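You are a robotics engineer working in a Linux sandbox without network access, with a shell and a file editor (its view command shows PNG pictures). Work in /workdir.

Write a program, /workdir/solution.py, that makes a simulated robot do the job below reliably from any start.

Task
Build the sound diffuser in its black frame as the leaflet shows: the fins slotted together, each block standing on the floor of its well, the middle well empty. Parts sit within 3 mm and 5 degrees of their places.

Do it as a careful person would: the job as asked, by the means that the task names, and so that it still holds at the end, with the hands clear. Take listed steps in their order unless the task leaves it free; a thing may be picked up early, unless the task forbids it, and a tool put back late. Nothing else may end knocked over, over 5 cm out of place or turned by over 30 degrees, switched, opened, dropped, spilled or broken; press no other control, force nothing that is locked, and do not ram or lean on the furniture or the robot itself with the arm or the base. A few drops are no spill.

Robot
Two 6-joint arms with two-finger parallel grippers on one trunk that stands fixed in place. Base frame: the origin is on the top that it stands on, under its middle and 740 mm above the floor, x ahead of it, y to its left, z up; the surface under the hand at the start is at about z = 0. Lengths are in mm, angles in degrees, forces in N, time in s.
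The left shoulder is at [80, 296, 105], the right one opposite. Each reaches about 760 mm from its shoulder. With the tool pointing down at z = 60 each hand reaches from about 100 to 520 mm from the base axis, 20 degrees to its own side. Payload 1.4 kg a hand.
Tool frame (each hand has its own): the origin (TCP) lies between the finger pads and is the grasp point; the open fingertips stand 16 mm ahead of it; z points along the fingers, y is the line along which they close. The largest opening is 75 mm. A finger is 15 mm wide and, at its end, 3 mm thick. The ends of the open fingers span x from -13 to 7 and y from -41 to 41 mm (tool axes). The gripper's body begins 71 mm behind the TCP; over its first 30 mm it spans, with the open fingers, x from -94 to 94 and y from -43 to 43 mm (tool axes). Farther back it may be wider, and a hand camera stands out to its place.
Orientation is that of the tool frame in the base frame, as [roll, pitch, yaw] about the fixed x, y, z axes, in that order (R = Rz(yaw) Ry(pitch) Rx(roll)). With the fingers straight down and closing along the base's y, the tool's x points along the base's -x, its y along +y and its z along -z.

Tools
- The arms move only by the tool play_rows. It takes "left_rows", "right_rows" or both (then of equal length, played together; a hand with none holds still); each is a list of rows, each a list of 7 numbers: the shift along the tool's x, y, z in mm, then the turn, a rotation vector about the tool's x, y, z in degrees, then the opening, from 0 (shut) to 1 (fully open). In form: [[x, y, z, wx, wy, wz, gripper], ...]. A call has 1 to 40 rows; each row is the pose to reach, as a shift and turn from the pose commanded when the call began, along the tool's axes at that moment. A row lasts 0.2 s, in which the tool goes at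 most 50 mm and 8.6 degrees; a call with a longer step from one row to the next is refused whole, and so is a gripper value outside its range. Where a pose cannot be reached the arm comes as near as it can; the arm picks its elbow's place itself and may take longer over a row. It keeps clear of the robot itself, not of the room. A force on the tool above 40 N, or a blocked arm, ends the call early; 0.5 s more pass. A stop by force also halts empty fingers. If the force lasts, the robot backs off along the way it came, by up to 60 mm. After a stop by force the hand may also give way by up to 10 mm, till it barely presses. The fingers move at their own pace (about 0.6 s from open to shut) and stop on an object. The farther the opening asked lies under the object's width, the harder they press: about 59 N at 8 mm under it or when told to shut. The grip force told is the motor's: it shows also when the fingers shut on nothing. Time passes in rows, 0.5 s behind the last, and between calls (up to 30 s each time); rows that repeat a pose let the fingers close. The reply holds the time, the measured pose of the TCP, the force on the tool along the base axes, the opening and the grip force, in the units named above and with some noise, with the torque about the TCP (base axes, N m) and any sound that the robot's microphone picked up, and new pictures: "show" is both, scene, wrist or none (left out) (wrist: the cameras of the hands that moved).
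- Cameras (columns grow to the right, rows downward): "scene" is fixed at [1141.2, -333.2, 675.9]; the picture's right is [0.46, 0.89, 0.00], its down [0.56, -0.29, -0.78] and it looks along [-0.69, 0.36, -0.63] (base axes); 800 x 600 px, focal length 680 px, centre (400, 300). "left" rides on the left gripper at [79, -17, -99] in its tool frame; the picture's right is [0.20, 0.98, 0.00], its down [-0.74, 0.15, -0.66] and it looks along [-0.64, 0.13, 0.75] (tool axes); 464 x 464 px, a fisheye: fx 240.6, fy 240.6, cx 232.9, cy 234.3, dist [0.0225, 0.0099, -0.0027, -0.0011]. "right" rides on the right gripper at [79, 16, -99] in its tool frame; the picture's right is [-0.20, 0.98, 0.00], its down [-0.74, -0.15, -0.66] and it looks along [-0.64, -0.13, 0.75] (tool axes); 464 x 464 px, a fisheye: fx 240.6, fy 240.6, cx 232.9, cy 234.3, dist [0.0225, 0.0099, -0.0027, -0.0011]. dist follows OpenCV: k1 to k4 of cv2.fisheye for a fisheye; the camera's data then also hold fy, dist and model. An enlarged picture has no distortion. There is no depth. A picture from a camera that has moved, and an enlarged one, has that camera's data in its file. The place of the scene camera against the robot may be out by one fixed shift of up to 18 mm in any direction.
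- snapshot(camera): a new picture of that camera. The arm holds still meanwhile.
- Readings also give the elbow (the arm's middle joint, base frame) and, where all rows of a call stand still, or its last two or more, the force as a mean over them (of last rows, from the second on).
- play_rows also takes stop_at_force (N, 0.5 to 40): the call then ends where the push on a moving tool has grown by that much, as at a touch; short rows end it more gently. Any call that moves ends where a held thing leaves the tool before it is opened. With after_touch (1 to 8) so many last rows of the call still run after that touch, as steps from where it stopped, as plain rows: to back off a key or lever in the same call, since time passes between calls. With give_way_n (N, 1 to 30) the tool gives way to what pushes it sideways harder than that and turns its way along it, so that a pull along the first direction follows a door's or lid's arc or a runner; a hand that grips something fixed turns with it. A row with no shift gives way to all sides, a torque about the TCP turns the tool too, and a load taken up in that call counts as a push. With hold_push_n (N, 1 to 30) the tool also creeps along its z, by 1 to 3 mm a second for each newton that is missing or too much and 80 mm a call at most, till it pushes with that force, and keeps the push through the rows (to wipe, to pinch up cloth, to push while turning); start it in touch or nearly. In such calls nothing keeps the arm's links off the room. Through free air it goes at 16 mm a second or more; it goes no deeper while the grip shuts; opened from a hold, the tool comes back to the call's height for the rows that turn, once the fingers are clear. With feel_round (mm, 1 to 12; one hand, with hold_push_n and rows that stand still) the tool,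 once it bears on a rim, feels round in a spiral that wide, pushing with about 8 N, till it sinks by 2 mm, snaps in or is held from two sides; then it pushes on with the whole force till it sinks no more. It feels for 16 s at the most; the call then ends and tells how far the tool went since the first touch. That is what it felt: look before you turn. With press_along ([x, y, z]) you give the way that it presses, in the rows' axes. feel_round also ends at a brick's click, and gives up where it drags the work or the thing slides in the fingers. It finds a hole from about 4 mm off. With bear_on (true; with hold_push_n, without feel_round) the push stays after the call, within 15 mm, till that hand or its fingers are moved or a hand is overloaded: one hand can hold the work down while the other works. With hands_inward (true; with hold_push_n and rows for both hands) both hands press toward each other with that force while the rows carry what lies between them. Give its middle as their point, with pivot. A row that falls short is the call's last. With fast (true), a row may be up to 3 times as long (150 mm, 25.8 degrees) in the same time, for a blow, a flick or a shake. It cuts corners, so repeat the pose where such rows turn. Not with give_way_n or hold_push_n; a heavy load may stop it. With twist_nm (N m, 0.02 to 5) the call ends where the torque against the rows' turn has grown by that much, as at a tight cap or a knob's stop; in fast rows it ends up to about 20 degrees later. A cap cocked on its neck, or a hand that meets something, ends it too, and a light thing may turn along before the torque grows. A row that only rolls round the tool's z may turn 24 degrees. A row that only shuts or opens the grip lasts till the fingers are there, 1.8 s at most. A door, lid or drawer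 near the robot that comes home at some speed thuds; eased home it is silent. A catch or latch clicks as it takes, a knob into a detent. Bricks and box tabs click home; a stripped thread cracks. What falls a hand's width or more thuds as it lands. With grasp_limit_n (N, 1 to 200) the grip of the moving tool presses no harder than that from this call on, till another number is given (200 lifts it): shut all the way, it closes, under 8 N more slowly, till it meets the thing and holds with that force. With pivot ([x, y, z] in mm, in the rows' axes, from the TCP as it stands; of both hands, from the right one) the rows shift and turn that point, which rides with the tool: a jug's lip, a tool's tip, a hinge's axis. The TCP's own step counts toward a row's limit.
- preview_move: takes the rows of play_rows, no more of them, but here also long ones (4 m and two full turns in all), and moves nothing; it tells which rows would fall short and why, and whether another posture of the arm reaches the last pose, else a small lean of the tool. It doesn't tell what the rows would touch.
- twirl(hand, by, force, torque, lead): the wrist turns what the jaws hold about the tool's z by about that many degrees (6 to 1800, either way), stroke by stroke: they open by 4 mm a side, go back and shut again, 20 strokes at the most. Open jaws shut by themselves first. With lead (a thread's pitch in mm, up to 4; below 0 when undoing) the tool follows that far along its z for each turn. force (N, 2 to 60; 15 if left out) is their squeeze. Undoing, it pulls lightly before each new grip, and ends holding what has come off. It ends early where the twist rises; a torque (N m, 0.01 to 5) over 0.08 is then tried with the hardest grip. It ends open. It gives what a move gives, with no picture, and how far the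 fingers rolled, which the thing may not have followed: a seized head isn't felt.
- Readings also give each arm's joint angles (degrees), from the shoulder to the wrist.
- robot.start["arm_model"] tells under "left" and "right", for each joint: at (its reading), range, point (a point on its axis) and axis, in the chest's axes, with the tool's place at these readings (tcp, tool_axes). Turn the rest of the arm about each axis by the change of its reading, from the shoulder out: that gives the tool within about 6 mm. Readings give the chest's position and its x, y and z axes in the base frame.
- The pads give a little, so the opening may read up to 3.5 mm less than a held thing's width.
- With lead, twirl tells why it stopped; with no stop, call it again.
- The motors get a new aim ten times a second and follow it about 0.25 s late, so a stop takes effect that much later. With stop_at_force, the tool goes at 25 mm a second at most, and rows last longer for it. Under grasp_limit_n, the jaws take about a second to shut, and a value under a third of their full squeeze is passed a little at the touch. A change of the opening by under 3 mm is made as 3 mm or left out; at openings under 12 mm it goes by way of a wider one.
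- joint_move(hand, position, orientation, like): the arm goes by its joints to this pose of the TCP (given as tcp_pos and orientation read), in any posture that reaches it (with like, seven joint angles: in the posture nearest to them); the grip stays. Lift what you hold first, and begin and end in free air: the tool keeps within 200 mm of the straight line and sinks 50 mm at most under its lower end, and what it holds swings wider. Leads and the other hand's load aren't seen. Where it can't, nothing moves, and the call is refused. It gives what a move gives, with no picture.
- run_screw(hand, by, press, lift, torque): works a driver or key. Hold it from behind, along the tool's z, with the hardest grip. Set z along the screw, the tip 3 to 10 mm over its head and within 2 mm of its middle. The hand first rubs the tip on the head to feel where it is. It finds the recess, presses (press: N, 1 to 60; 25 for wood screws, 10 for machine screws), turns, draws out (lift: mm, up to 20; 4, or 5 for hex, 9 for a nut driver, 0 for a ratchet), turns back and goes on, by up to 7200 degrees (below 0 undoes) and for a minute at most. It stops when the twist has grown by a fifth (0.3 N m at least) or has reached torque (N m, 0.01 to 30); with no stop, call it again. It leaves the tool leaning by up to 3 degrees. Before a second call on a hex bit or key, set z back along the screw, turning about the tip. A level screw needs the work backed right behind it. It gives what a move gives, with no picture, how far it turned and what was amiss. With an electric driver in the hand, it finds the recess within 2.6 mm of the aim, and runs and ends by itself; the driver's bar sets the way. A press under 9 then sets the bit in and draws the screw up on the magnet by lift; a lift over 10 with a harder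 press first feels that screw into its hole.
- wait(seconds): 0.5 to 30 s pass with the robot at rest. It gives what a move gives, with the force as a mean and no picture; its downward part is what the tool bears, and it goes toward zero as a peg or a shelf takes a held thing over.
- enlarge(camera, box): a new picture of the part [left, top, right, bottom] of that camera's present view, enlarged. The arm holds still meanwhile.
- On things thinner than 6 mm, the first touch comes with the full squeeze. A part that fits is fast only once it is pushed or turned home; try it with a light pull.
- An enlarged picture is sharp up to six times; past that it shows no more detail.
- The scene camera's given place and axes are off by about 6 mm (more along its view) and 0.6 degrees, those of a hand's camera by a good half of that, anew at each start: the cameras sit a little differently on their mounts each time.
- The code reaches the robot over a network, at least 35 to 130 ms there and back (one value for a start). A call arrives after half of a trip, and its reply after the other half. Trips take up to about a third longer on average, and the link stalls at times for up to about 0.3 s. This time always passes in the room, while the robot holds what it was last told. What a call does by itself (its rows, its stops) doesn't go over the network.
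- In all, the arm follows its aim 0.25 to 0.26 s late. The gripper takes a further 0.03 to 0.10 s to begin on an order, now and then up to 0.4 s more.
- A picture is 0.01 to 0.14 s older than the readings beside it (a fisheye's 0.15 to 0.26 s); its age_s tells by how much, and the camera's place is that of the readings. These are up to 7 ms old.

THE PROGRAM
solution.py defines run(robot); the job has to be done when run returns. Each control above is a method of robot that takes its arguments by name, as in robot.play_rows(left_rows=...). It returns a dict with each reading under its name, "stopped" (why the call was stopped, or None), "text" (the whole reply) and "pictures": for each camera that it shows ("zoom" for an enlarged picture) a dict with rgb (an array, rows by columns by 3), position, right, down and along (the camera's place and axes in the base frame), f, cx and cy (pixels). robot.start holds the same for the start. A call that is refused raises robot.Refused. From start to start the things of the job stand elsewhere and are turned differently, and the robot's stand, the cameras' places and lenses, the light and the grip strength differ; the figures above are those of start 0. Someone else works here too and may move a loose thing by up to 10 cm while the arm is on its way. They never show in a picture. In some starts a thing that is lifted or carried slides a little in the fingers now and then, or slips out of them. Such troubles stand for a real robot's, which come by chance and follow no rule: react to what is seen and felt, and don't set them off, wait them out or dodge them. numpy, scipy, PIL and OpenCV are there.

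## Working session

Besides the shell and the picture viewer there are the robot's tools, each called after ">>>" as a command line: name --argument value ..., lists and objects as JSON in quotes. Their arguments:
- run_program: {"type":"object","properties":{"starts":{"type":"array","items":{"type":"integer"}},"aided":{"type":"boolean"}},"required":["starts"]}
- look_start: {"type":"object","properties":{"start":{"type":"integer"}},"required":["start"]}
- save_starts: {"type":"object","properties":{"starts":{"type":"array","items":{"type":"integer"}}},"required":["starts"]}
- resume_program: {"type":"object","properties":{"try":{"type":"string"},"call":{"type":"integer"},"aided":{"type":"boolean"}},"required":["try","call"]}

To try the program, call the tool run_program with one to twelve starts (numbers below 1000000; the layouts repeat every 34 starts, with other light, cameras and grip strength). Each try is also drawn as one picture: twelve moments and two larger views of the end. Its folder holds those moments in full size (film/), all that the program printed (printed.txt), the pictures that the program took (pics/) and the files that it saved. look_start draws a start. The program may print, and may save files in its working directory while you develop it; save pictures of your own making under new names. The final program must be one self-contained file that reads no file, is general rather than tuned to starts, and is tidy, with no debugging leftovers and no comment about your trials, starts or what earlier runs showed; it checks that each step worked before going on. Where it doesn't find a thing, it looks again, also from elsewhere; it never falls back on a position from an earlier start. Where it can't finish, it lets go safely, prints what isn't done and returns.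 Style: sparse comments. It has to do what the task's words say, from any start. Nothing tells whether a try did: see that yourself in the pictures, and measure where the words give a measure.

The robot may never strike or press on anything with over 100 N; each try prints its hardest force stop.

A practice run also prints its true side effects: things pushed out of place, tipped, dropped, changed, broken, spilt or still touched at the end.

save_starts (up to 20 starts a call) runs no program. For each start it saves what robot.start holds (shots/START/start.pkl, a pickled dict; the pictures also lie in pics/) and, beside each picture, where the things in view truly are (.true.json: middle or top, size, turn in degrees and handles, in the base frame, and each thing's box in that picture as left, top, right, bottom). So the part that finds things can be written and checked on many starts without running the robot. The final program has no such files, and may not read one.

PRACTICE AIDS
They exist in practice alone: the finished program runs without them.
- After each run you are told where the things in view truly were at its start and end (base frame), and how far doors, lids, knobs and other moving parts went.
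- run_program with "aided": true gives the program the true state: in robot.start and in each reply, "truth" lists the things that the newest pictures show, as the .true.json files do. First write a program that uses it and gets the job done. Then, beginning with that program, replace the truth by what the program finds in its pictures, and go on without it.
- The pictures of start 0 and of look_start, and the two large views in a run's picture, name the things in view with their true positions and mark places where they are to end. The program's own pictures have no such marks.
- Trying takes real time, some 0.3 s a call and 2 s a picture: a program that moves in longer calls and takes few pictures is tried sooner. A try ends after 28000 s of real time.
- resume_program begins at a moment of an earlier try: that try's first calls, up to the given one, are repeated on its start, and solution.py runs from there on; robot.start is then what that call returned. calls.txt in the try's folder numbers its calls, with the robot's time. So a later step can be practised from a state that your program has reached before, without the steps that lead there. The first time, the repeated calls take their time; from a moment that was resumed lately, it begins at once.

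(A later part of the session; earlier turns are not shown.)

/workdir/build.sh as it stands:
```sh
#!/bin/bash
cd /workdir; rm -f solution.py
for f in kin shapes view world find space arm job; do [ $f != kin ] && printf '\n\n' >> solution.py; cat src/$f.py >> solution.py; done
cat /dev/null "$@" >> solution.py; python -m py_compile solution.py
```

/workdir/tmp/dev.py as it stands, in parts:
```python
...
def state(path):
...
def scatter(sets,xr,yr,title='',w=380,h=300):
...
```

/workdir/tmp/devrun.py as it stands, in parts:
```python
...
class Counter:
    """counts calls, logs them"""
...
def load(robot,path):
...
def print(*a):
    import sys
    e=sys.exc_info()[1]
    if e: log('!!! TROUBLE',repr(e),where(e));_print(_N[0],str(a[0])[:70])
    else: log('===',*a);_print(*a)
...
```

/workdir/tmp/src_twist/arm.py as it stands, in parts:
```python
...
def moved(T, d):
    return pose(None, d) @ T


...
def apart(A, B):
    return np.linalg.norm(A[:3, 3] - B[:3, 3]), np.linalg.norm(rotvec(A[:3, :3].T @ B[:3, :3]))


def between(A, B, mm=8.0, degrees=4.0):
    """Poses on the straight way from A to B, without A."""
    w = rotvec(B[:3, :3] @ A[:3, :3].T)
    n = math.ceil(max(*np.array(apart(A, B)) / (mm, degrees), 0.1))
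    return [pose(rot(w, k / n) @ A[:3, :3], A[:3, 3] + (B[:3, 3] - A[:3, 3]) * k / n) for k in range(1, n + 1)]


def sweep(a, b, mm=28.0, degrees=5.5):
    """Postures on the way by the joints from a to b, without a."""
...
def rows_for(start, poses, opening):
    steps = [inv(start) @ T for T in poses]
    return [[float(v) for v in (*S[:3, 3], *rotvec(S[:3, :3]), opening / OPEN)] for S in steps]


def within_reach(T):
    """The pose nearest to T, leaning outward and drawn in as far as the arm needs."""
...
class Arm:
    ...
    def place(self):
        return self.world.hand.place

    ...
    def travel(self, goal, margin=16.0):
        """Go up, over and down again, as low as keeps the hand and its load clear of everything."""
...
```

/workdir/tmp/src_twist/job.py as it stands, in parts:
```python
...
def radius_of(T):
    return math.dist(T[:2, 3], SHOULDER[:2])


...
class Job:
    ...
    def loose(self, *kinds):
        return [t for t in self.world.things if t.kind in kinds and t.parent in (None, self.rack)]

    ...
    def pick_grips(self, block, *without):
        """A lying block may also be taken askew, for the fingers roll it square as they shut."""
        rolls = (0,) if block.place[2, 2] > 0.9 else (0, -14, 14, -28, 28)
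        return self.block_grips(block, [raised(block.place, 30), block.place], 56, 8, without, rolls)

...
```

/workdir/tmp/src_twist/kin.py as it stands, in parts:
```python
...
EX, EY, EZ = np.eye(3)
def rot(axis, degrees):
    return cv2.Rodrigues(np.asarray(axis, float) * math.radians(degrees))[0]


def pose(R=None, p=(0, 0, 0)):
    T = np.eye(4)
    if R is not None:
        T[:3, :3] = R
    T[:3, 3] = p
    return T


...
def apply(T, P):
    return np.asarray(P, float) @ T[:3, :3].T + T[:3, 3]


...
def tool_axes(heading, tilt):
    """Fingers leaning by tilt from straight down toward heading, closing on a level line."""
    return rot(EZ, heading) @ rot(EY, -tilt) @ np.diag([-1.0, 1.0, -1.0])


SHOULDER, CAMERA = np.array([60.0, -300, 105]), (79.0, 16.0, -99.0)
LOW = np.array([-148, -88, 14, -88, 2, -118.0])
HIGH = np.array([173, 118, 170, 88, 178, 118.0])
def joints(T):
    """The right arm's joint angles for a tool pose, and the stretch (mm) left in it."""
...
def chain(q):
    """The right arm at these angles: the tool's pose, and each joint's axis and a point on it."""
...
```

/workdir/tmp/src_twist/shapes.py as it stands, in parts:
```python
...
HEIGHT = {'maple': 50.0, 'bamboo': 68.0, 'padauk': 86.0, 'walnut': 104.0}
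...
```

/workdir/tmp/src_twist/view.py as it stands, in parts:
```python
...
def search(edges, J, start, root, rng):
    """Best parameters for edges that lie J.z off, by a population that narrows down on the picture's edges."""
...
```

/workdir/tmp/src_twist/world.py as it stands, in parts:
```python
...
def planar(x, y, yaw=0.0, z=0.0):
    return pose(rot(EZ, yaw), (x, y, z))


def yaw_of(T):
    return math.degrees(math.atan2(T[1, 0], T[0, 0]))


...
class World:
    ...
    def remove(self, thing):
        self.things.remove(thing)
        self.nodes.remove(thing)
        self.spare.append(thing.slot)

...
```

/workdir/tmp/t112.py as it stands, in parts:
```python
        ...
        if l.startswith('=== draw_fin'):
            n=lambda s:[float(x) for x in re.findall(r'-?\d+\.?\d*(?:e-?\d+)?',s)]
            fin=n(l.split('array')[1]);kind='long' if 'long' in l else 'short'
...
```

>>> run_program --starts '[215,216,217,218,219,220,221,222,223,224,225,226]'

```text
start 215: the program ran to its end; ended at 859 s after 411 calls; force stops 0; side effects: none; picture: runs/067_start215/film.png
truly, at the start (base frame, mm): diffuser frame middle [498.0, -49.0, 18.0], turned -18.0 degrees; long fin middle [760.0, 37.0, 22.0], turned 0.0 degrees; long fin middle [760.0, 75.0, 22.0], turned 0.0 degrees; short fin middle [760.0, -115.0, 22.0], turned 0.0 degrees; short fin middle [760.0, -77.0, 22.0], turned 0.0 degrees; short fin middle [760.0, -39.0, 22.0], turned 0.0 degrees; short fin middle [760.0, -1.0, 22.0], turned 0.0 degrees; maple diffuser block middle [315.0, -181.0, 25.0], turned -17.0 degrees; maple diffuser block middle [254.0, -128.0, 25.0], turned -11.0 degrees; maple diffuser block middle [152.0, -17.0, 25.0], turned 31.0 degrees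; maple diffuser block middle [331.0, -43.0, 25.0], turned 4.0 degrees; bamboo diffuser block middle [272.0, -38.0, 34.0], turned 10.0 degrees; bamboo diffuser block middle [215.0, 13.0, 34.0], turned 5.0 degrees; bamboo diffuser block middle [130.0, -85.0, 34.0], turned -34.0 degrees; padauk diffuser block middle [331.0, 24.0, 43.0], turned -6.0 degrees; padauk diffuser block middle [267.0, 78.0, 43.0], turned -9.0 degrees
truly, at the end (base frame, mm): diffuser frame middle [527.0, -68.0, 18.0], turned -24.0 degrees; long fin middle [535.0, -50.0, 35.0], turned -24.0 degrees; long fin middle [519.0, -88.0, 35.0], turned -24.0 degrees; short fin middle [584.0, -93.0, 35.0], turned 66.0 degrees; short fin middle [546.0, -77.0, 35.0], turned 67.0 degrees; short fin middle [508.0, -61.0, 35.0], turned 67.0 degrees; short fin middle [471.0, -44.0, 35.0], turned 67.0 degrees; maple diffuser block middle [548.0, -122.0, 43.0], turned -24.0 degrees; maple diffuser block middle [602.0, -102.0, 43.0], turned -114.0 degrees; maple diffuser block middle [506.0, -15.0, 43.0], turned -23.0 degrees; maple diffuser block middle [473.0, -90.0, 43.0], turned -23.0 degrees; bamboo diffuser block middle [511.0, -106.0, 52.0], turned -23.0 degrees; bamboo diffuser block middle [452.0, -37.0, 52.0], turned -114.0 degrees; bamboo diffuser block middle [581.0, -47.0, 52.0], turned -114.0 degrees; padauk diffuser block middle [618.0, -64.0, 61.0], turned -114.0 degrees; padauk diffuser block middle [468.0, 1.0, 61.0], turned -114.0 degrees
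The diffuser is built.

start 216: the program ran to its end; ended at 816 s after 384 calls; force stops 0; side effects: none; picture: runs/067_start216/film.png
truly, at the start (base frame, mm): diffuser frame middle [516.0, -17.0, 18.0], turned -3.0 degrees; long fin middle [760.0, 37.0, 22.0], turned 0.0 degrees; long fin middle [760.0, 75.0, 22.0], turned 0.0 degrees; short fin middle [760.0, -115.0, 22.0], turned 0.0 degrees; short fin middle [760.0, -77.0, 22.0], turned 0.0 degrees; short fin middle [760.0, -39.0, 22.0], turned 0.0 degrees; short fin middle [760.0, -1.0, 22.0], turned 0.0 degrees; maple diffuser block middle [345.0, -130.0, 25.0], turned -28.0 degrees; maple diffuser block middle [264.0, -160.0, 25.0], turned 15.0 degrees; maple diffuser block middle [276.0, -230.0, 25.0], turned 6.0 degrees; maple diffuser block middle [353.0, -40.0, 25.0], turned 3.0 degrees; bamboo diffuser block middle [274.0, -44.0, 34.0], turned -3.0 degrees; bamboo diffuser block middle [192.0, -31.0, 34.0], turned -37.0 degrees; bamboo diffuser block middle [96.0, -54.0, 34.0], turned -20.0 degrees; padauk diffuser block middle [325.0, 28.0, 43.0], turned -10.0 degrees; padauk diffuser block middle [258.0, 48.0, 43.0], turned 15.0 degrees
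truly, at the end (base frame, mm): diffuser frame middle [513.0, -28.0, 18.0], turned -8.0 degrees; long fin middle [515.0, -8.0, 35.0], turned -8.0 degrees; long fin middle [510.0, -48.0, 35.0], turned -8.0 degrees; short fin middle [574.0, -37.0, 35.0], turned 82.0 degrees; short fin middle [533.0, -31.0, 35.0], turned 82.0 degrees; short fin middle [492.0, -25.0, 35.0], turned 82.0 degrees; short fin middle [452.0, -19.0, 35.0], turned 82.0 degrees; maple diffuser block middle [478.0, 19.0, 43.0], turned -8.0 degrees; maple diffuser block middle [547.0, -74.0, 43.0], turned -8.0 degrees; maple diffuser block middle [594.0, -40.0, 43.0], turned -8.0 degrees; maple diffuser block middle [466.0, -63.0, 43.0], turned -98.0 degrees; bamboo diffuser block middle [431.0, -17.0, 52.0], turned -98.0 degrees; bamboo diffuser block middle [507.0, -69.0, 52.0], turned -98.0 degrees; bamboo diffuser block middle [559.0, 7.0, 52.0], turned -99.0 degrees; padauk diffuser block middle [553.0, -34.0, 61.0], turned -98.0 degrees; padauk diffuser block middle [600.0, 0.0, 61.0], turned -98.0 degrees
The diffuser is built.

start 217: the program ran to its end; ended at 800 s after 384 calls; force stops 0; side effects: none; picture: runs/067_start217/film.png
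truly, at the start (base frame, mm): diffuser frame middle [504.0, -54.0, 18.0], turned -11.0 degrees; long fin middle [760.0, 37.0, 22.0], turned 0.0 degrees; long fin middle [760.0, 75.0, 22.0], turned 0.0 degrees; short fin middle [760.0, -115.0, 22.0], turned 0.0 degrees; short fin middle [760.0, -77.0, 22.0], turned 0.0 degrees; short fin middle [760.0, -39.0, 22.0], turned 0.0 degrees; short fin middle [760.0, -1.0, 22.0], turned 0.0 degrees; maple diffuser block middle [333.0, -147.0, 25.0], turned -11.0 degrees; maple diffuser block middle [327.0, -208.0, 25.0], turned -5.0 degrees; maple diffuser block middle [211.0, -159.0, 25.0], turned -13.0 degrees; maple diffuser block middle [335.0, -61.0, 25.0], turned 5.0 degrees; bamboo diffuser block middle [261.0, -50.0, 34.0], turned 14.0 degrees; bamboo diffuser block middle [185.0, -55.0, 34.0], turned -11.0 degrees; bamboo diffuser block middle [93.0, -118.0, 34.0], turned 40.0 degrees; padauk diffuser block middle [339.0, 24.0, 43.0], turned 9.0 degrees; padauk diffuser block middle [275.0, 41.0, 43.0], turned 2.0 degrees
truly, at the end (base frame, mm): diffuser frame middle [519.0, -62.0, 18.0], turned -16.0 degrees; long fin middle [525.0, -43.0, 35.0], turned -16.0 degrees; long fin middle [513.0, -82.0, 35.0], turned -16.0 degrees; short fin middle [578.0, -80.0, 35.0], turned 73.0 degrees; short fin middle [539.0, -68.0, 35.0], turned 73.0 degrees; short fin middle [499.0, -57.0, 35.0], turned 74.0 degrees; short fin middle [460.0, -45.0, 35.0], turned 74.0 degrees; maple diffuser block middle [491.0, -11.0, 43.0], turned -16.0 degrees; maple diffuser block middle [546.0, -113.0, 43.0], turned -16.0 degrees; maple diffuser block middle [598.0, -86.0, 43.0], turned -16.0 degrees; maple diffuser block middle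 [468.0, -90.0, 43.0], turned -16.0 degrees; bamboo diffuser block middle [440.0, -40.0, 52.0], turned -16.0 degrees; bamboo diffuser block middle [507.0, -102.0, 52.0], turned -106.0 degrees; bamboo diffuser block middle [570.0, -35.0, 52.0], turned -17.0 degrees; padauk diffuser block middle [452.0, 0.0, 61.0], turned -16.0 degrees; padauk diffuser block middle [609.0, -47.0, 61.0], turned -106.0 degrees
The diffuser is built.

start 218: the program ran to its end; ended at 900 s after 425 calls; force stops 0; side effects: none; picture: runs/067_start218/film.png
truly, at the start (base frame, mm): diffuser frame middle [495.0, -33.0, 18.0], turned 2.0 degrees; long fin middle [760.0, 37.0, 22.0], turned 0.0 degrees; long fin middle [760.0, 75.0, 22.0], turned 0.0 degrees; short fin middle [760.0, -115.0, 22.0], turned 0.0 degrees; short fin middle [760.0, -77.0, 22.0], turned 0.0 degrees; short fin middle [760.0, -39.0, 22.0], turned 0.0 degrees; short fin middle [760.0, -1.0, 22.0], turned 0.0 degrees; maple diffuser block middle [399.0, -239.0, 25.0], turned -7.0 degrees; maple diffuser block middle [365.0, -159.0, 25.0], turned 25.0 degrees; maple diffuser block middle [297.0, -107.0, 25.0], turned 8.0 degrees; maple diffuser block middle [333.0, -39.0, 25.0], turned 5.0 degrees; bamboo diffuser block middle [258.0, -52.0, 34.0], turned 4.0 degrees; bamboo diffuser block middle [289.0, -170.0, 34.0], turned -34.0 degrees; bamboo diffuser block middle [109.0, -133.0, 34.0], turned 29.0 degrees; padauk diffuser block middle [338.0, 24.0, 43.0], turned -7.0 degrees; padauk diffuser block middle [252.0, 39.0, 43.0], turned -1.0 degrees
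truly, at the end (base frame, mm): diffuser frame middle [510.0, -41.0, 18.0], turned -5.0 degrees; long fin middle [512.0, -21.0, 35.0], turned -5.0 degrees; long fin middle [508.0, -61.0, 35.0], turned -5.0 degrees; short fin middle [571.0, -47.0, 35.0], turned 84.0 degrees; short fin middle [530.0, -43.0, 35.0], turned 85.0 degrees; short fin middle [489.0, -39.0, 35.0], turned 85.0 degrees; short fin middle [449.0, -35.0, 35.0], turned 85.0 degrees; maple diffuser block middle [591.0, -48.0, 43.0], turned -95.0 degrees; maple diffuser block middle [546.0, -86.0, 43.0], turned -5.0 degrees; maple diffuser block middle [472.0, 3.0, 43.0], turned -95.0 degrees; maple diffuser block middle [465.0, -78.0, 43.0], turned -95.0 degrees; bamboo diffuser block middle [428.0, -34.0, 52.0], turned -95.0 degrees; bamboo diffuser block middle [506.0, -82.0, 52.0], turned -95.0 degrees; bamboo diffuser block middle [554.0, -3.0, 52.0], turned 85.0 degrees; padauk diffuser block middle [432.0, 7.0, 61.0], turned -95.0 degrees; padauk diffuser block middle [551.0, -45.0, 61.0], turned -96.0 degrees
257 Setback: stopped in row 6 (right hand): the held thing left the tool; 
The diffuser is built.

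start 219: the program ran to its end; ended at 948 s after 452 calls; force stops 0; side effects: none; picture: runs/067_start219/film.png
truly, at the start (base frame, mm): diffuser frame middle [526.0, -79.0, 18.0], turned 4.0 degrees; long fin middle [760.0, 37.0, 22.0], turned 0.0 degrees; long fin middle [760.0, 75.0, 22.0], turned 0.0 degrees; short fin middle [760.0, -115.0, 22.0], turned 0.0 degrees; short fin middle [760.0, -77.0, 22.0], turned 0.0 degrees; short fin middle [760.0, -39.0, 22.0], turned 0.0 degrees; short fin middle [760.0, -1.0, 22.0], turned 0.0 degrees; maple diffuser block middle [320.0, -157.0, 25.0], turned 20.0 degrees; maple diffuser block middle [389.0, -208.0, 25.0], turned -23.0 degrees; maple diffuser block middle [324.0, -240.0, 25.0], turned -3.0 degrees; maple diffuser block middle [324.0, -81.0, 25.0], turned 6.0 degrees; bamboo diffuser block middle [249.0, -50.0, 34.0], turned 7.0 degrees; bamboo diffuser block middle [194.0, -43.0, 34.0], turned -4.0 degrees; bamboo diffuser block middle [188.0, 80.0, 34.0], turned 7.0 degrees; padauk diffuser block middle [325.0, 21.0, 43.0], turned -5.0 degrees; padauk diffuser block middle [260.0, 27.0, 43.0], turned -4.0 degrees
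truly, at the end (base frame, mm): diffuser frame middle [504.0, -86.0, 18.0], turned -6.0 degrees; long fin middle [506.0, -66.0, 35.0], turned -6.0 degrees; long fin middle [502.0, -107.0, 35.0], turned -6.0 degrees; short fin middle [565.0, -93.0, 35.0], turned 84.0 degrees; short fin middle [524.0, -89.0, 35.0], turned 84.0 degrees; short fin middle [483.0, -85.0, 35.0], turned 84.0 degrees; short fin middle [443.0, -80.0, 35.0], turned 84.0 degrees; maple diffuser block middle [467.0, -42.0, 43.0], turned -5.0 degrees; maple diffuser block middle [585.0, -96.0, 43.0], turned -6.0 degrees; maple diffuser block middle [540.0, -132.0, 43.0], turned -6.0 degrees; maple diffuser block middle [459.0, -123.0, 43.0], turned -6.0 degrees; bamboo diffuser block middle [500.0, -128.0, 52.0], turned -96.0 degrees; bamboo diffuser block middle [549.0, -50.0, 52.0], turned -96.0 degrees; bamboo diffuser block middle [422.0, -79.0, 52.0], turned -6.0 degrees; padauk diffuser block middle [427.0, -38.0, 61.0], turned -96.0 degrees; padauk diffuser block middle [544.0, -92.0, 61.0], turned -96.0 degrees
93 Setback: a fin does not go in
441 Setback: the frame is not where it was
The diffuser is built.

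start 220: the program ran to its end; ended at 816 s after 391 calls; force stops 0; side effects: none; picture: runs/067_start220/film.png
truly, at the start (base frame, mm): diffuser frame middle [502.0, -71.0, 18.0], turned 9.0 degrees; long fin middle [760.0, 37.0, 22.0], turned 0.0 degrees; long fin middle [760.0, 75.0, 22.0], turned 0.0 degrees; short fin middle [760.0, -115.0, 22.0], turned 0.0 degrees; short fin middle [760.0, -77.0, 22.0], turned 0.0 degrees; short fin middle [760.0, -39.0, 22.0], turned 0.0 degrees; short fin middle [760.0, -1.0, 22.0], turned 0.0 degrees; maple diffuser block middle [367.0, -206.0, 25.0], turned 12.0 degrees; maple diffuser block middle [330.0, -101.0, 25.0], turned 12.0 degrees; maple diffuser block middle [168.0, -88.0, 25.0], turned -29.0 degrees; maple diffuser block middle [338.0, -21.0, 25.0], turned 6.0 degrees; bamboo diffuser block middle [262.0, -25.0, 34.0], turned -10.0 degrees; bamboo diffuser block middle [292.0, -173.0, 34.0], turned 7.0 degrees; bamboo diffuser block middle [102.0, -34.0, 34.0], turned 5.0 degrees; padauk diffuser block middle [384.0, 64.0, 43.0], turned 30.0 degrees; padauk diffuser block middle [255.0, 48.0, 43.0], turned -33.0 degrees
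truly, at the end (base frame, mm): diffuser frame middle [505.0, -78.0, 18.0], turned -6.0 degrees; long fin middle [507.0, -58.0, 35.0], turned -6.0 degrees; long fin middle [503.0, -99.0, 35.0], turned -6.0 degrees; short fin middle [566.0, -85.0, 35.0], turned 84.0 degrees; short fin middle [525.0, -81.0, 35.0], turned 84.0 degrees; short fin middle [484.0, -77.0, 35.0], turned 84.0 degrees; short fin middle [443.0, -73.0, 35.0], turned 84.0 degrees; maple diffuser block middle [459.0, -115.0, 43.0], turned -6.0 degrees; maple diffuser block middle [541.0, -124.0, 43.0], turned -6.0 degrees; maple diffuser block middle [586.0, -87.0, 43.0], turned -96.0 degrees; maple diffuser block middle [468.0, -33.0, 43.0], turned -6.0 degrees; bamboo diffuser block middle [423.0, -70.0, 52.0], turned -96.0 degrees; bamboo diffuser block middle [549.0, -42.0, 52.0], turned -6.0 degrees; bamboo diffuser block middle [501.0, -119.0, 52.0], turned -96.0 degrees; padauk diffuser block middle [427.0, -30.0, 61.0], turned -6.0 degrees; padauk diffuser block middle [545.0, -83.0, 61.0], turned -96.0 degrees
The diffuser is built.

start 221: the program ran to its end; ended at 852 s after 403 calls; force stops 0; side effects: none; picture: runs/067_start221/film.png
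truly, at the start (base frame, mm): diffuser frame middle [521.0, -17.0, 18.0], turned 2.0 degrees; long fin middle [760.0, 37.0, 22.0], turned 0.0 degrees; long fin middle [760.0, 75.0, 22.0], turned 0.0 degrees; short fin middle [760.0, -115.0, 22.0], turned 0.0 degrees; short fin middle [760.0, -77.0, 22.0], turned 0.0 degrees; short fin middle [760.0, -39.0, 22.0], turned 0.0 degrees; short fin middle [760.0, -1.0, 22.0], turned 0.0 degrees; maple diffuser block middle [416.0, -201.0, 25.0], turned 13.0 degrees; maple diffuser block middle [324.0, -176.0, 25.0], turned -3.0 degrees; maple diffuser block middle [158.0, -156.0, 25.0], turned 27.0 degrees; maple diffuser block middle [332.0, -20.0, 25.0], turned 32.0 degrees; bamboo diffuser block middle [262.0, -36.0, 34.0], turned 15.0 degrees; bamboo diffuser block middle [201.0, -45.0, 34.0], turned 8.0 degrees; bamboo diffuser block middle [103.0, -73.0, 34.0], turned -20.0 degrees; padauk diffuser block middle [322.0, 54.0, 43.0], turned -20.0 degrees; padauk diffuser block middle [254.0, 31.0, 43.0], turned -1.0 degrees
truly, at the end (base frame, mm): diffuser frame middle [510.0, -27.0, 18.0], turned -5.0 degrees; long fin middle [512.0, -7.0, 35.0], turned -5.0 degrees; long fin middle [508.0, -48.0, 35.0], turned -6.0 degrees; short fin middle [571.0, -33.0, 35.0], turned 84.0 degrees; short fin middle [530.0, -30.0, 35.0], turned 85.0 degrees; short fin middle [489.0, -26.0, 35.0], turned 85.0 degrees; short fin middle [448.0, -22.0, 35.0], turned 85.0 degrees; maple diffuser block middle [591.0, -35.0, 43.0], turned -6.0 degrees; maple diffuser block middle [472.0, 17.0, 43.0], turned -5.0 degrees; maple diffuser block middle [546.0, -72.0, 43.0], turned -5.0 degrees; maple diffuser block middle [465.0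, -64.0, 43.0], turned -5.0 degrees; bamboo diffuser block middle [428.0, -20.0, 52.0], turned -5.0 degrees; bamboo diffuser block middle [506.0, -68.0, 52.0], turned -95.0 degrees; bamboo diffuser block middle [554.0, 10.0, 52.0], turned -96.0 degrees; padauk diffuser block middle [432.0, 21.0, 61.0], turned -96.0 degrees; padauk diffuser block middle [550.0, -31.0, 61.0], turned -96.0 degrees
The diffuser is built.

start 222: the program ran to its end; ended at 837 s after 410 calls; force stops 0; side effects: none; picture: runs/067_start222/film.png
truly, at the start (base frame, mm): diffuser frame middle [502.0, -93.0, 18.0], turned 5.0 degrees; long fin middle [760.0, 37.0, 22.0], turned 0.0 degrees; long fin middle [760.0, 75.0, 22.0], turned 0.0 degrees; short fin middle [760.0, -115.0, 22.0], turned 0.0 degrees; short fin middle [760.0, -77.0, 22.0], turned 0.0 degrees; short fin middle [760.0, -39.0, 22.0], turned 0.0 degrees; short fin middle [760.0, -1.0, 22.0], turned 0.0 degrees; maple diffuser block middle [342.0, -185.0, 25.0], turned -19.0 degrees; maple diffuser block middle [270.0, -188.0, 25.0], turned -27.0 degrees; maple diffuser block middle [144.0, -68.0, 25.0], turned -5.0 degrees; maple diffuser block middle [454.0, 39.0, 25.0], turned 33.0 degrees; bamboo diffuser block middle [262.0, -43.0, 34.0], turned 10.0 degrees; bamboo diffuser block middle [195.0, -169.0, 34.0], turned -26.0 degrees; bamboo diffuser block middle [185.0, 8.0, 34.0], turned -29.0 degrees; padauk diffuser block middle [338.0, 31.0, 43.0], turned -20.0 degrees; padauk diffuser block middle [278.0, 27.0, 43.0], turned -14.0 degrees
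truly, at the end (base frame, mm): diffuser frame middle [500.0, -103.0, 18.0], turned -5.0 degrees; long fin middle [502.0, -83.0, 35.0], turned -5.0 degrees; long fin middle [499.0, -124.0, 35.0], turned -5.0 degrees; short fin middle [562.0, -109.0, 35.0], turned 85.0 degrees; short fin middle [520.0, -106.0, 35.0], turned 85.0 degrees; short fin middle [480.0, -102.0, 35.0], turned 85.0 degrees; short fin middle [439.0, -98.0, 35.0], turned 85.0 degrees; maple diffuser block middle [463.0, -59.0, 43.0], turned -5.0 degrees; maple diffuser block middle [582.0, -111.0, 43.0], turned -95.0 degrees; maple diffuser block middle [537.0, -148.0, 43.0], turned -95.0 degrees; maple diffuser block middle [456.0, -141.0, 43.0], turned -5.0 degrees; bamboo diffuser block middle [497.0, -145.0, 52.0], turned -5.0 degrees; bamboo diffuser block middle [545.0, -67.0, 52.0], turned -96.0 degrees; bamboo diffuser block middle [419.0, -96.0, 52.0], turned -95.0 degrees; padauk diffuser block middle [423.0, -56.0, 61.0], turned -95.0 degrees; padauk diffuser block middle [586.0, -71.0, 61.0], turned -96.0 degrees
242 Setback: a bamboo part is not where it was
The diffuser is built.

start 223: the program ran to its end; ended at 827 s after 390 calls; force stops 0; side effects: none; picture: runs/067_start223/film.png
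truly, at the start (base frame, mm): diffuser frame middle [504.0, -17.0, 18.0], turned 11.0 degrees; long fin middle [760.0, 37.0, 22.0], turned 0.0 degrees; long fin middle [760.0, 75.0, 22.0], turned 0.0 degrees; short fin middle [760.0, -115.0, 22.0], turned 0.0 degrees; short fin middle [760.0, -77.0, 22.0], turned 0.0 degrees; short fin middle [760.0, -39.0, 22.0], turned 0.0 degrees; short fin middle [760.0, -1.0, 22.0], turned 0.0 degrees; maple diffuser block middle [340.0, -141.0, 25.0], turned -12.0 degrees; maple diffuser block middle [254.0, -92.0, 25.0], turned 12.0 degrees; maple diffuser block middle [154.0, -85.0, 25.0], turned 37.0 degrees; maple diffuser block middle [338.0, -63.0, 25.0], turned 12.0 degrees; bamboo diffuser block middle [267.0, -164.0, 34.0], turned -10.0 degrees; bamboo diffuser block middle [272.0, -22.0, 34.0], turned -10.0 degrees; bamboo diffuser block middle [84.0, -72.0, 34.0], turned -23.0 degrees; padauk diffuser block middle [337.0, 14.0, 43.0], turned 3.0 degrees; padauk diffuser block middle [259.0, 38.0, 43.0], turned 7.0 degrees
truly, at the end (base frame, mm): diffuser frame middle [511.0, -28.0, 18.0], turned -4.0 degrees; long fin middle [512.0, -8.0, 35.0], turned -4.0 degrees; long fin middle [509.0, -48.0, 35.0], turned -4.0 degrees; short fin middle [572.0, -32.0, 35.0], turned 86.0 degrees; short fin middle [531.0, -29.0, 35.0], turned 86.0 degrees; short fin middle [490.0, -27.0, 35.0], turned 86.0 degrees; short fin middle [449.0, -24.0, 35.0], turned 86.0 degrees; maple diffuser block middle [472.0, 16.0, 43.0], turned -4.0 degrees; maple diffuser block middle [548.0, -72.0, 43.0], turned -4.0 degrees; maple diffuser block middle [592.0, -34.0, 43.0], turned -4.0 degrees; maple diffuser block middle [467.0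, -66.0, 43.0], turned -4.0 degrees; bamboo diffuser block middle [507.0, -69.0, 52.0], turned -4.0 degrees; bamboo diffuser block middle [429.0, -22.0, 52.0], turned -94.0 degrees; bamboo diffuser block middle [554.0, 10.0, 52.0], turned -94.0 degrees; padauk diffuser block middle [431.0, 18.0, 61.0], turned -94.0 degrees; padauk diffuser block middle [552.0, -31.0, 61.0], turned -95.0 degrees
The diffuser is built.

start 224: the program ran to its end; ended at 621 s after 307 calls; force stops 0; side effects: none; picture: runs/067_start224/film.png
truly, at the start (base frame, mm): diffuser frame middle [502.0, -65.0, 18.0], turned -7.0 degrees; long fin middle [760.0, 37.0, 22.0], turned 0.0 degrees; long fin middle [760.0, 75.0, 22.0], turned 0.0 degrees; short fin middle [760.0, -115.0, 22.0], turned 0.0 degrees; short fin middle [760.0, -77.0, 22.0], turned 0.0 degrees; short fin middle [760.0, -39.0, 22.0], turned 0.0 degrees; short fin middle [760.0, -1.0, 22.0], turned 0.0 degrees; maple diffuser block middle [417.0, -214.0, 25.0], turned -2.0 degrees; maple diffuser block middle [276.0, -229.0, 25.0], turned -27.0 degrees; maple diffuser block middle [186.0, -147.0, 25.0], turned -15.0 degrees; maple diffuser block middle [325.0, -21.0, 25.0], turned 19.0 degrees; bamboo diffuser block middle [259.0, -51.0, 34.0], turned -4.0 degrees; bamboo diffuser block middle [188.0, -53.0, 34.0], turned 7.0 degrees; bamboo diffuser block middle [114.0, -121.0, 34.0], turned 26.0 degrees; padauk diffuser block middle [362.0, 61.0, 43.0], turned 8.0 degrees; padauk diffuser block middle [256.0, 51.0, 43.0], turned -19.0 degrees
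truly, at the end (base frame, mm): diffuser frame middle [485.0, -218.0, 18.0], turned -11.0 degrees; long fin middle [488.0, -198.0, 35.0], turned -10.0 degrees; long fin middle [481.0, -238.0, 35.0], turned -10.0 degrees; short fin middle [545.0, -229.0, 35.0], turned 79.0 degrees; short fin middle [505.0, -221.0, 35.0], turned 79.0 degrees; short fin middle [465.0, -214.0, 35.0], turned 79.0 degrees; short fin middle [424.0, -207.0, 35.0], turned 80.0 degrees; maple diffuser block middle [518.0, -265.0, 43.0], turned -11.0 degrees; maple diffuser block middle [566.0, -233.0, 43.0], turned -11.0 degrees; maple diffuser block middle [452.0, -170.0, 43.0], turned -10.0 degrees; bamboo diffuser block middle [259.0, -51.0, 34.0], turned -4.0 degrees; bamboo diffuser block middle [188.0, -53.0, 34.0], turned 7.0 degrees; bamboo diffuser block middle [114.0, -121.0, 34.0], turned 26.0 degrees; padauk diffuser block middle [362.0, 61.0, 43.0], turned 8.0 degrees; padauk diffuser block middle [256.0, 51.0, 43.0], turned -19.0 degrees; padauk diffuser block middle [176.0, 21.0, 43.0], turned 3.0 degrees
195 Setback: a maple part is not where it was
235 Setback: a maple block is out of reach
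245 Setback: a maple block is out of reach
255 Setback: a maple block is out of reach
265 Setback: a maple block is out of reach
275 Setback: a maple block is out of reach
285 Setback: a maple block is out of reach
295 Setback: a maple block is out of reach
305 Setback: a maple block is out of reach
Not done. Parts still to be placed: 1 maple, 3 bamboo, 3 padauk, 4 walnut

start 225: the program ran to its end; ended at 899 s after 446 calls; force stops 0; side effects: none; picture: runs/067_start225/film.png
truly, at the start (base frame, mm): diffuser frame middle [513.0, -79.0, 18.0], turned 7.0 degrees; long fin middle [760.0, 37.0, 22.0], turned 0.0 degrees; long fin middle [760.0, 75.0, 22.0], turned 0.0 degrees; short fin middle [760.0, -115.0, 22.0], turned 0.0 degrees; short fin middle [760.0, -77.0, 22.0], turned 0.0 degrees; short fin middle [760.0, -39.0, 22.0], turned 0.0 degrees; short fin middle [760.0, -1.0, 22.0], turned 0.0 degrees; maple diffuser block middle [459.0, -231.0, 25.0], turned -16.0 degrees; maple diffuser block middle [324.0, -180.0, 25.0], turned -10.0 degrees; maple diffuser block middle [310.0, -108.0, 25.0], turned 2.0 degrees; maple diffuser block middle [344.0, -52.0, 25.0], turned -1.0 degrees; bamboo diffuser block middle [263.0, -41.0, 34.0], turned 13.0 degrees; bamboo diffuser block middle [202.0, -56.0, 34.0], turned -6.0 degrees; bamboo diffuser block middle [115.0, -62.0, 34.0], turned -2.0 degrees; padauk diffuser block middle [328.0, 31.0, 43.0], turned -12.0 degrees; padauk diffuser block middle [308.0, 95.0, 43.0], turned -11.0 degrees
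truly, at the end (base frame, mm): diffuser frame middle [501.0, -82.0, 18.0], turned -4.0 degrees; long fin middle [503.0, -62.0, 35.0], turned -4.0 degrees; long fin middle [500.0, -103.0, 35.0], turned -4.0 degrees; short fin middle [563.0, -87.0, 35.0], turned 86.0 degrees; short fin middle [522.0, -84.0, 35.0], turned 86.0 degrees; short fin middle [481.0, -81.0, 35.0], turned 86.0 degrees; short fin middle [440.0, -78.0, 35.0], turned 86.0 degrees; maple diffuser block middle [583.0, -88.0, 43.0], turned 86.0 degrees; maple diffuser block middle [539.0, -126.0, 43.0], turned -4.0 degrees; maple diffuser block middle [463.0, -39.0, 43.0], turned -4.0 degrees; maple diffuser block middle [457.0, -120.0, 43.0], turned -4.0 degrees; bamboo diffuser block middle [420.0, -77.0, 52.0], turned -4.0 degrees; bamboo diffuser block middle [498.0, -123.0, 52.0], turned 86.0 degrees; bamboo diffuser block middle [545.0, -44.0, 52.0], turned -94.0 degrees; padauk diffuser block middle [542.0, -85.0, 61.0], turned -94.0 degrees; padauk diffuser block middle [423.0, -36.0, 61.0], turned -94.0 degrees
184 Setback: a maple part is not where it was
275 Setback: stopped in row 5 (right hand): the held thing left the tool; 
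397 Setback: stopped in row 6 (right hand): the held thing left the tool; 
The diffuser is built.

start 226: the program ran to its end; ended at 906 s after 438 calls; force stops 0; side effects: none; picture: runs/067_start226/film.png
truly, at the start (base frame, mm): diffuser frame middle [503.0, -37.0, 18.0], turned 11.0 degrees; long fin middle [760.0, 37.0, 22.0], turned 0.0 degrees; long fin middle [760.0, 75.0, 22.0], turned 0.0 degrees; short fin middle [760.0, -115.0, 22.0], turned 0.0 degrees; short fin middle [760.0, -77.0, 22.0], turned 0.0 degrees; short fin middle [760.0, -39.0, 22.0], turned 0.0 degrees; short fin middle [760.0, -1.0, 22.0], turned 0.0 degrees; maple diffuser block middle [339.0, -171.0, 25.0], turned 7.0 degrees; maple diffuser block middle [250.0, -160.0, 25.0], turned -2.0 degrees; maple diffuser block middle [173.0, -121.0, 25.0], turned -30.0 degrees; maple diffuser block middle [315.0, -108.0, 25.0], turned 17.0 degrees; bamboo diffuser block middle [265.0, -50.0, 34.0], turned 9.0 degrees; bamboo diffuser block middle [184.0, -53.0, 34.0], turned -22.0 degrees; bamboo diffuser block middle [96.0, -23.0, 34.0], turned 23.0 degrees; padauk diffuser block middle [324.0, 48.0, 43.0], turned -3.0 degrees; padauk diffuser block middle [256.0, 27.0, 43.0], turned 9.0 degrees
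truly, at the end (base frame, mm): diffuser frame middle [507.0, -49.0, 18.0], turned -5.0 degrees; long fin middle [509.0, -29.0, 35.0], turned -5.0 degrees; long fin middle [505.0, -70.0, 35.0], turned -5.0 degrees; short fin middle [568.0, -55.0, 35.0], turned 84.0 degrees; short fin middle [527.0, -52.0, 35.0], turned 85.0 degrees; short fin middle [487.0, -48.0, 35.0], turned 85.0 degrees; short fin middle [445.0, -44.0, 35.0], turned 85.0 degrees; maple diffuser block middle [470.0, -5.0, 43.0], turned -5.0 degrees; maple diffuser block middle [543.0, -94.0, 43.0], turned -5.0 degrees; maple diffuser block middle [589.0, -58.0, 43.0], turned 174.0 degrees; maple diffuser block middle [462.0, -87.0, 43.0], turned -5.0 degrees; bamboo diffuser block middle [425.0, -42.0, 52.0], turned -4.0 degrees; bamboo diffuser block middle [551.0, -12.0, 52.0], turned -96.0 degrees; bamboo diffuser block middle [503.0, -91.0, 52.0], turned -5.0 degrees; padauk diffuser block middle [429.0, -1.0, 61.0], turned -95.0 degrees; padauk diffuser block middle [592.0, -16.0, 61.0], turned -95.0 degrees
339 Setback: stopped in row 2 (right hand): the held thing left the tool; 
382 Setback: a walnut part has swung round in the fingers
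The diffuser is built.
```

```bash
cd /workdir; grep -n "===\|TROUBLE" runs/067_start224/log.txt | sed 's/array//; s/  */ /g' | awk '/saved 195/{p=1} p' | head -40 | cut -c1-210; ls runs/067_start224/pics | grep scene.png; ls runs/067_start224/film
```

```text
562:=== saved 195 trouble
620:=== survey missing [] not upright [] frame [ 481.39 -212.15]
621:=== saved 205 survey
622:=== fill_well maple [ 41. -41. 18.]
655:=== release ('maple', ([ 515.82, -259.27, 16.26])) [ 41. -41. 18.]
666:=== saved 220 in
667:=== fill_well maple [-41. 41. 18.]
700:=== release ('maple', ([ 448.28, -164.35, 17.52])) [-41. 41. 18.]
711:=== saved 235 in
712:=== fill_well maple [-41. -41. 18.]
713:=== dig_out ('maple', ([ 188.96, -276.86, 0. ]))
714:=== set_aside ('maple', ([ 188.96, -276.86, 0. ]))
715:=== shift_block ('maple', ([ 188.96, -276.86, 0. ]))
716:=== shift_block ('maple', ([ 188.96, -276.86, 0. ]))
717:=== set_aside ('maple', ([ 188.96, -276.86, 0. ]))
718:=== shift_block ('maple', ([ 188.96, -276.86, 0. ]))
719:=== shift_block ('maple', ([ 188.96, -276.86, 0. ]))
720:=== set_aside ('maple', ([ 188.96, -276.86, 0. ]))
721:=== shift_block ('maple', ([ 188.96, -276.86, 0. ]))
722:=== shift_block ('maple', ([ 188.96, -276.86, 0. ]))
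723:=== set_aside ('maple', ([ 188.96, -276.86, 0. ]))
724:=== shift_block ('maple', ([ 188.96, -276.86, 0. ]))
725:=== shift_block ('maple', ([ 188.96, -276.86, 0. ]))
726:!!! TROUBLE Trouble('a maple block is out of reach') work:1743 g:1880 fill_well:1457 g:1880 dig_out:1476
727:=== saved 235 trouble
779:=== survey missing [] not upright [] frame [ 481.43 -211.85]
780:=== saved 245 survey
781:=== fill_well maple [-41. -41. 18.]
782:=== dig_out ('maple', ([ 188.48, -276.85, 0. ]))
783:=== set_aside ('maple', ([ 188.48, -276.85, 0. ]))
784:=== shift_block ('maple', ([ 188.48, -276.85, 0. ]))
785:=== shift_block ('maple', ([ 188.48, -276.85, 0. ]))
786:=== set_aside ('maple', ([ 188.48, -276.85, 0. ]))
787:=== shift_block ('maple', ([ 188.48, -276.85, 0. ]))
788:=== shift_block ('maple', ([ 188.48, -276.85, 0. ]))
789:=== set_aside ('maple', ([ 188.48, -276.85, 0. ]))
790:=== shift_block ('maple', ([ 188.48, -276.85, 0. ]))
791:=== shift_block ('maple', ([ 188.48, -276.85, 0. ]))
792:=== set_aside ('maple', ([ 188.48, -276.85, 0. ]))
793:=== shift_block ('maple', ([ 188.48, -276.85, 0. ]))
000_scene.png
233_scene.png
276_scene.png
286_scene.png
296_scene.png
306_scene.png
316_scene.png
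326_scene.png
336_scene.png
00_0s.png
01_27s.png
02_63s.png
03_93s.png
04_126s.png
05_157s.png
06_219s.png
07_277s.png
08_350s.png
09_424s.png
10_552s.png
11_621s.png
```

```bash
cd /workdir && cat > tmp/t114.py <<'E'
exec(open('/workdir/tmp/dev.py').read())
job=state('067_start224/state245.pkl');w=job.world
b=[t for t in job.loose('maple')][0];print(b.place[:3,3],yaw_of(b.place))
for t in job.loose(*HEIGHT):
    if t is not b: w.remove(t)
kind=sys.argv[1];b.kind=kind
for y in range(-120,-401,-20):
    row=''
    for x in range(60,281,20):
        n=0
        for yaw in range(0,90,15):
            b.T=planar(x,y,yaw);n+=bool(job.pick_grips(b))
        row+=f' {n or "."}'
    print(f'{y:5d}',row)
E
python tmp/t114.py maple; ls tmp/*.py | wc -l; grep -l "preview_move" tmp/*.py
```

```text
[ 188.48 -276.85    0.  ] 57.04324128719726
 -120  6 6 6 6 6 6 6 6 6 6 6 6
 -140  6 6 6 6 6 6 6 6 6 6 6 6
 -160  6 6 6 6 6 6 6 6 6 6 6 6
 -180  . . . 6 6 6 6 6 6 6 6 6
 -200  . . . . . 6 6 6 6 6 6 6
 -220  . . . . . . 6 6 6 6 6 6
 -240  . . . . . . 6 6 6 6 6 6
 -260  . . . . . . . 6 6 6 6 6
 -280  . . . . . . . 6 6 6 6 6
 -300  . . . . . . . 6 6 6 6 6
 -320  . . . . . . . 6 6 6 6 6
 -340  . . . . . . . 6 6 6 6 6
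 -360  . . . . . . 6 6 6 6 6 6
 -380  . . . . . . 6 6 6 6 6 6
 -400  . . . . . 6 6 6 6 6 6 6
118
```

View /workdir/runs/067_start224/pics/276_scene.png

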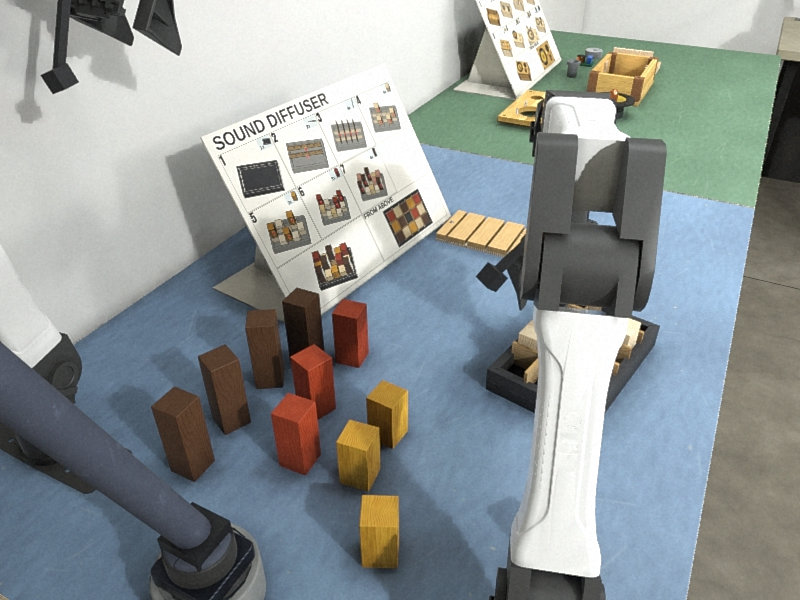

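```bash
cd /workdir && cat > tmp/exp.py <<'E'


def main(robot):
    job=load(robot,'067_start224/state245.pkl');arm=job.arm
    arm.travel(pose(tool_axes(20,5),(290,-250,150)))
    start=chain(arm.aim)[0];rng=np.random.default_rng(1);out=[]
    while len(out)<700:
        az,r=rng.uniform(-20,90),rng.uniform(60,140);z=rng.choice([45,60,80,110,150])
        p=SHOULDER*(1,1,0)+rot(EZ,az)@(r,0,0)+z*EZ
        R=tool_axes(az+rng.uniform(-150,150),rng.choice([-20,-10,0,0,10,20,30]))
        T=pose(R,p);q,s=joints(T)
        if not((q>LOW+3).all() and (q<HIGH-3).all()): continue
        far=moved(T,rot(EZ,az)@(240-r,0,0));qf=joints(within_reach(far))[0]
        way=[chain(x)[0] for x in sweep(arm.aim,qf,120,30)]+between(chain(qf)[0],T,10,30)
        if len(way)>40: continue
        try: t=robot.preview_move(right_rows=rows_for(start,way,58))['text']
        except robot.Refused as e: t='REFUSED '+str(e)
        out.append((way,t))
    pickle.dump(out,open('prev.pkl','wb'))
E
./build.sh tmp/devrun.py tmp/exp.py
```

```text
(no output)
```

>>> resume_program --try "067_start224" --call 285 --aided true

```text
start 224: the program ran to its end; ended at 615 s after 701 calls; force stops 0; side effects: none; picture: runs/068_start224/film.png
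truly, at the start (base frame, mm): diffuser frame middle [502.0, -65.0, 18.0], turned -7.0 degrees; long fin middle [760.0, 37.0, 22.0], turned 0.0 degrees; long fin middle [760.0, 75.0, 22.0], turned 0.0 degrees; short fin middle [760.0, -115.0, 22.0], turned 0.0 degrees; short fin middle [760.0, -77.0, 22.0], turned 0.0 degrees; short fin middle [760.0, -39.0, 22.0], turned 0.0 degrees; short fin middle [760.0, -1.0, 22.0], turned 0.0 degrees; maple diffuser block middle [417.0, -214.0, 25.0], turned -2.0 degrees; maple diffuser block middle [276.0, -229.0, 25.0], turned -27.0 degrees; maple diffuser block middle [186.0, -147.0, 25.0], turned -15.0 degrees; maple diffuser block middle [325.0, -21.0, 25.0], turned 19.0 degrees; bamboo diffuser block middle [259.0, -51.0, 34.0], turned -4.0 degrees; bamboo diffuser block middle [188.0, -53.0, 34.0], turned 7.0 degrees; bamboo diffuser block middle [114.0, -121.0, 34.0], turned 26.0 degrees; padauk diffuser block middle [362.0, 61.0, 43.0], turned 8.0 degrees; padauk diffuser block middle [256.0, 51.0, 43.0], turned -19.0 degrees
truly, at the end (base frame, mm): diffuser frame middle [485.0, -218.0, 18.0], turned -11.0 degrees; long fin middle [488.0, -198.0, 35.0], turned -10.0 degrees; long fin middle [481.0, -238.0, 35.0], turned -10.0 degrees; short fin middle [545.0, -229.0, 35.0], turned 79.0 degrees; short fin middle [505.0, -221.0, 35.0], turned 79.0 degrees; short fin middle [465.0, -214.0, 35.0], turned 79.0 degrees; short fin middle [424.0, -207.0, 35.0], turned 80.0 degrees; maple diffuser block middle [518.0, -265.0, 43.0], turned -11.0 degrees; maple diffuser block middle [193.0, -280.0, 25.0], turned -33.0 degrees; maple diffuser block middle [566.0, -233.0, 43.0], turned -11.0 degrees; maple diffuser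 block middle [452.0, -170.0, 43.0], turned -10.0 degrees; bamboo diffuser block middle [259.0, -51.0, 34.0], turned -4.0 degrees; bamboo diffuser block middle [188.0, -53.0, 34.0], turned 7.0 degrees; bamboo diffuser block middle [114.0, -121.0, 34.0], turned 26.0 degrees; padauk diffuser block middle [362.0, 61.0, 43.0], turned 8.0 degrees; padauk diffuser block middle [256.0, 51.0, 43.0], turned -19.0 degrees
```

```bash
cd /workdir; cat > tmp/t115.py <<'E'
exec(open('/workdir/tmp/dev.py').read())
import re,collections
D=pickle.load(open('runs/068_start224/prev.pkl','rb'))
C=collections.Counter(re.sub(r'-?\d+\.?\d*','N',t)[:330] for w,t in D)
for k,n in C.most_common(8): print(n,repr(k))
print([t for w,t in D if 'short' in t][3])
E
python tmp/t115.py
```

```text
265 'every row is in reach'
49 "right hand would fall short: row N (row N: the arm would meet the robot's body; short by N mm and N degrees; no clear posture reaches the last pose from here; it does with the tool turned by [N, N, N] degrees about the base axes)"
44 "right hand would fall short: row N, N, N, N (row N: the arm would meet the robot's body; short by N mm and N degrees; no clear posture reaches the last pose from here)"
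40 "right hand would fall short: row N, N (row N: the arm would meet the robot's body; short by N mm and N degrees; no clear posture reaches the last pose from here; it does with the tool turned by [N, N, N] degrees about the base axes)"
38 "right hand would fall short: row N, N, N, N, N (row N: the arm would meet the robot's body; short by N mm and N degrees; no clear posture reaches the last pose from here)"
35 "right hand would fall short: row N, N, N (row N: the arm would meet the robot's body; short by N mm and N degrees; no clear posture reaches the last pose from here; it does with the tool turned by [N, N, N] degrees about the base axes)"
29 "right hand would fall short: row N, N, N, N, N, N (row N: the arm would meet the robot's body; short by N mm and N degrees; no clear posture reaches the last pose from here)"
26 "right hand would fall short: row N, N, N (row N: the arm would meet the robot's body; short by N mm and N degrees; no clear posture reaches the last pose from here)"
right hand would fall short: row 14, 15, 16 (row 14: the arm would meet the robot's body; short by 10.0 mm and 0.0 degrees; no clear posture reaches the last pose from here; it does with the tool turned by [-28.0, -10.0, 0.0] degrees about the base axes)
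```

```bash
cd /workdir && cat > tmp/t116.py <<'E'
exec(open('/workdir/tmp/dev.py').read())
import re
D=pickle.load(open('runs/068_start224/prev.pkl','rb'))
good,bad=[],[]
for way,t in D:
    m=re.search(r'fall short: row (\d+)',t)
    if not m: good+=way[-8:]
    else:
        k=int(m.group(1))-1
        if "robot's body" in t[:200] and k>3 and apart(way[k],way[k-1])[0]<11: bad.append(way[k]);good+=way[max(k-4,4):k]
def feats(T):
    q=joints(T)[0];out=rot(EZ,q[0])@EX
    upper=math.sin(math.radians(q[1]))*out+math.cos(math.radians(q[1]))*EZ
    c=apply(T,CAMERA);foot=np.linalg.norm(c-np.clip(c,(20,-400,0),(100,-200,20)))-52
    c=c-SHOULDER-20*out;up=np.linalg.norm(c-max(c@upper,0)*upper)-67
    return foot,up,radius_of(T),q[2],q[1],q[3],q[4],q[5],T[2,3]
G,B=np.array([feats(T) for T in good]),np.array([feats(T) for T in bad])
if __name__=='__main__':
    print(len(G),len(B))
    for name,i in (('foot',0),('up',1)): print(name,'good min',np.percentile(G[:,i],[0,.2,1,5]),'bad',np.percentile(B[:,i],[5,25,50,75,90]))
    rest=B[(B[:,0]>0)&(B[:,1]>0)];print(len(rest));ok=G[(G[:,0]>0)&(G[:,1]>0)]
    ims=[scatter([(ok[:,i],ok[:,j]),(rest[:,i],rest[:,j])][::1],xr,yr,t) for i,j,xr,yr,t in ((2,3,(50,180),(110,170),'radius,q3'),(2,1,(50,180),(0,60),'radius,up'),(2,8,(50,180),(30,170),'radius,z'),(3,1,(110,170),(0,60),'q3,up'),(2,7,(50,180),(-120,120),'radius,q6'),(2,0,(50,180),(0,120),'radius,foot'))]
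    cv2.imwrite('tmp/a.jpg',np.vstack([np.hstack(ims[:3]),np.hstack(ims[3:])]))
E
python tmp/t116.py
```

```text
3681 399
foot good min [19.24 19.24 26.35 54.24] bad [ 39.01  72.15  93.05 114.64 131.09]
up good min [-21.26 -18.03 -13.71  -5.05] bad [-18.98  -6.81  26.32  75.88 106.3 ]
258
```

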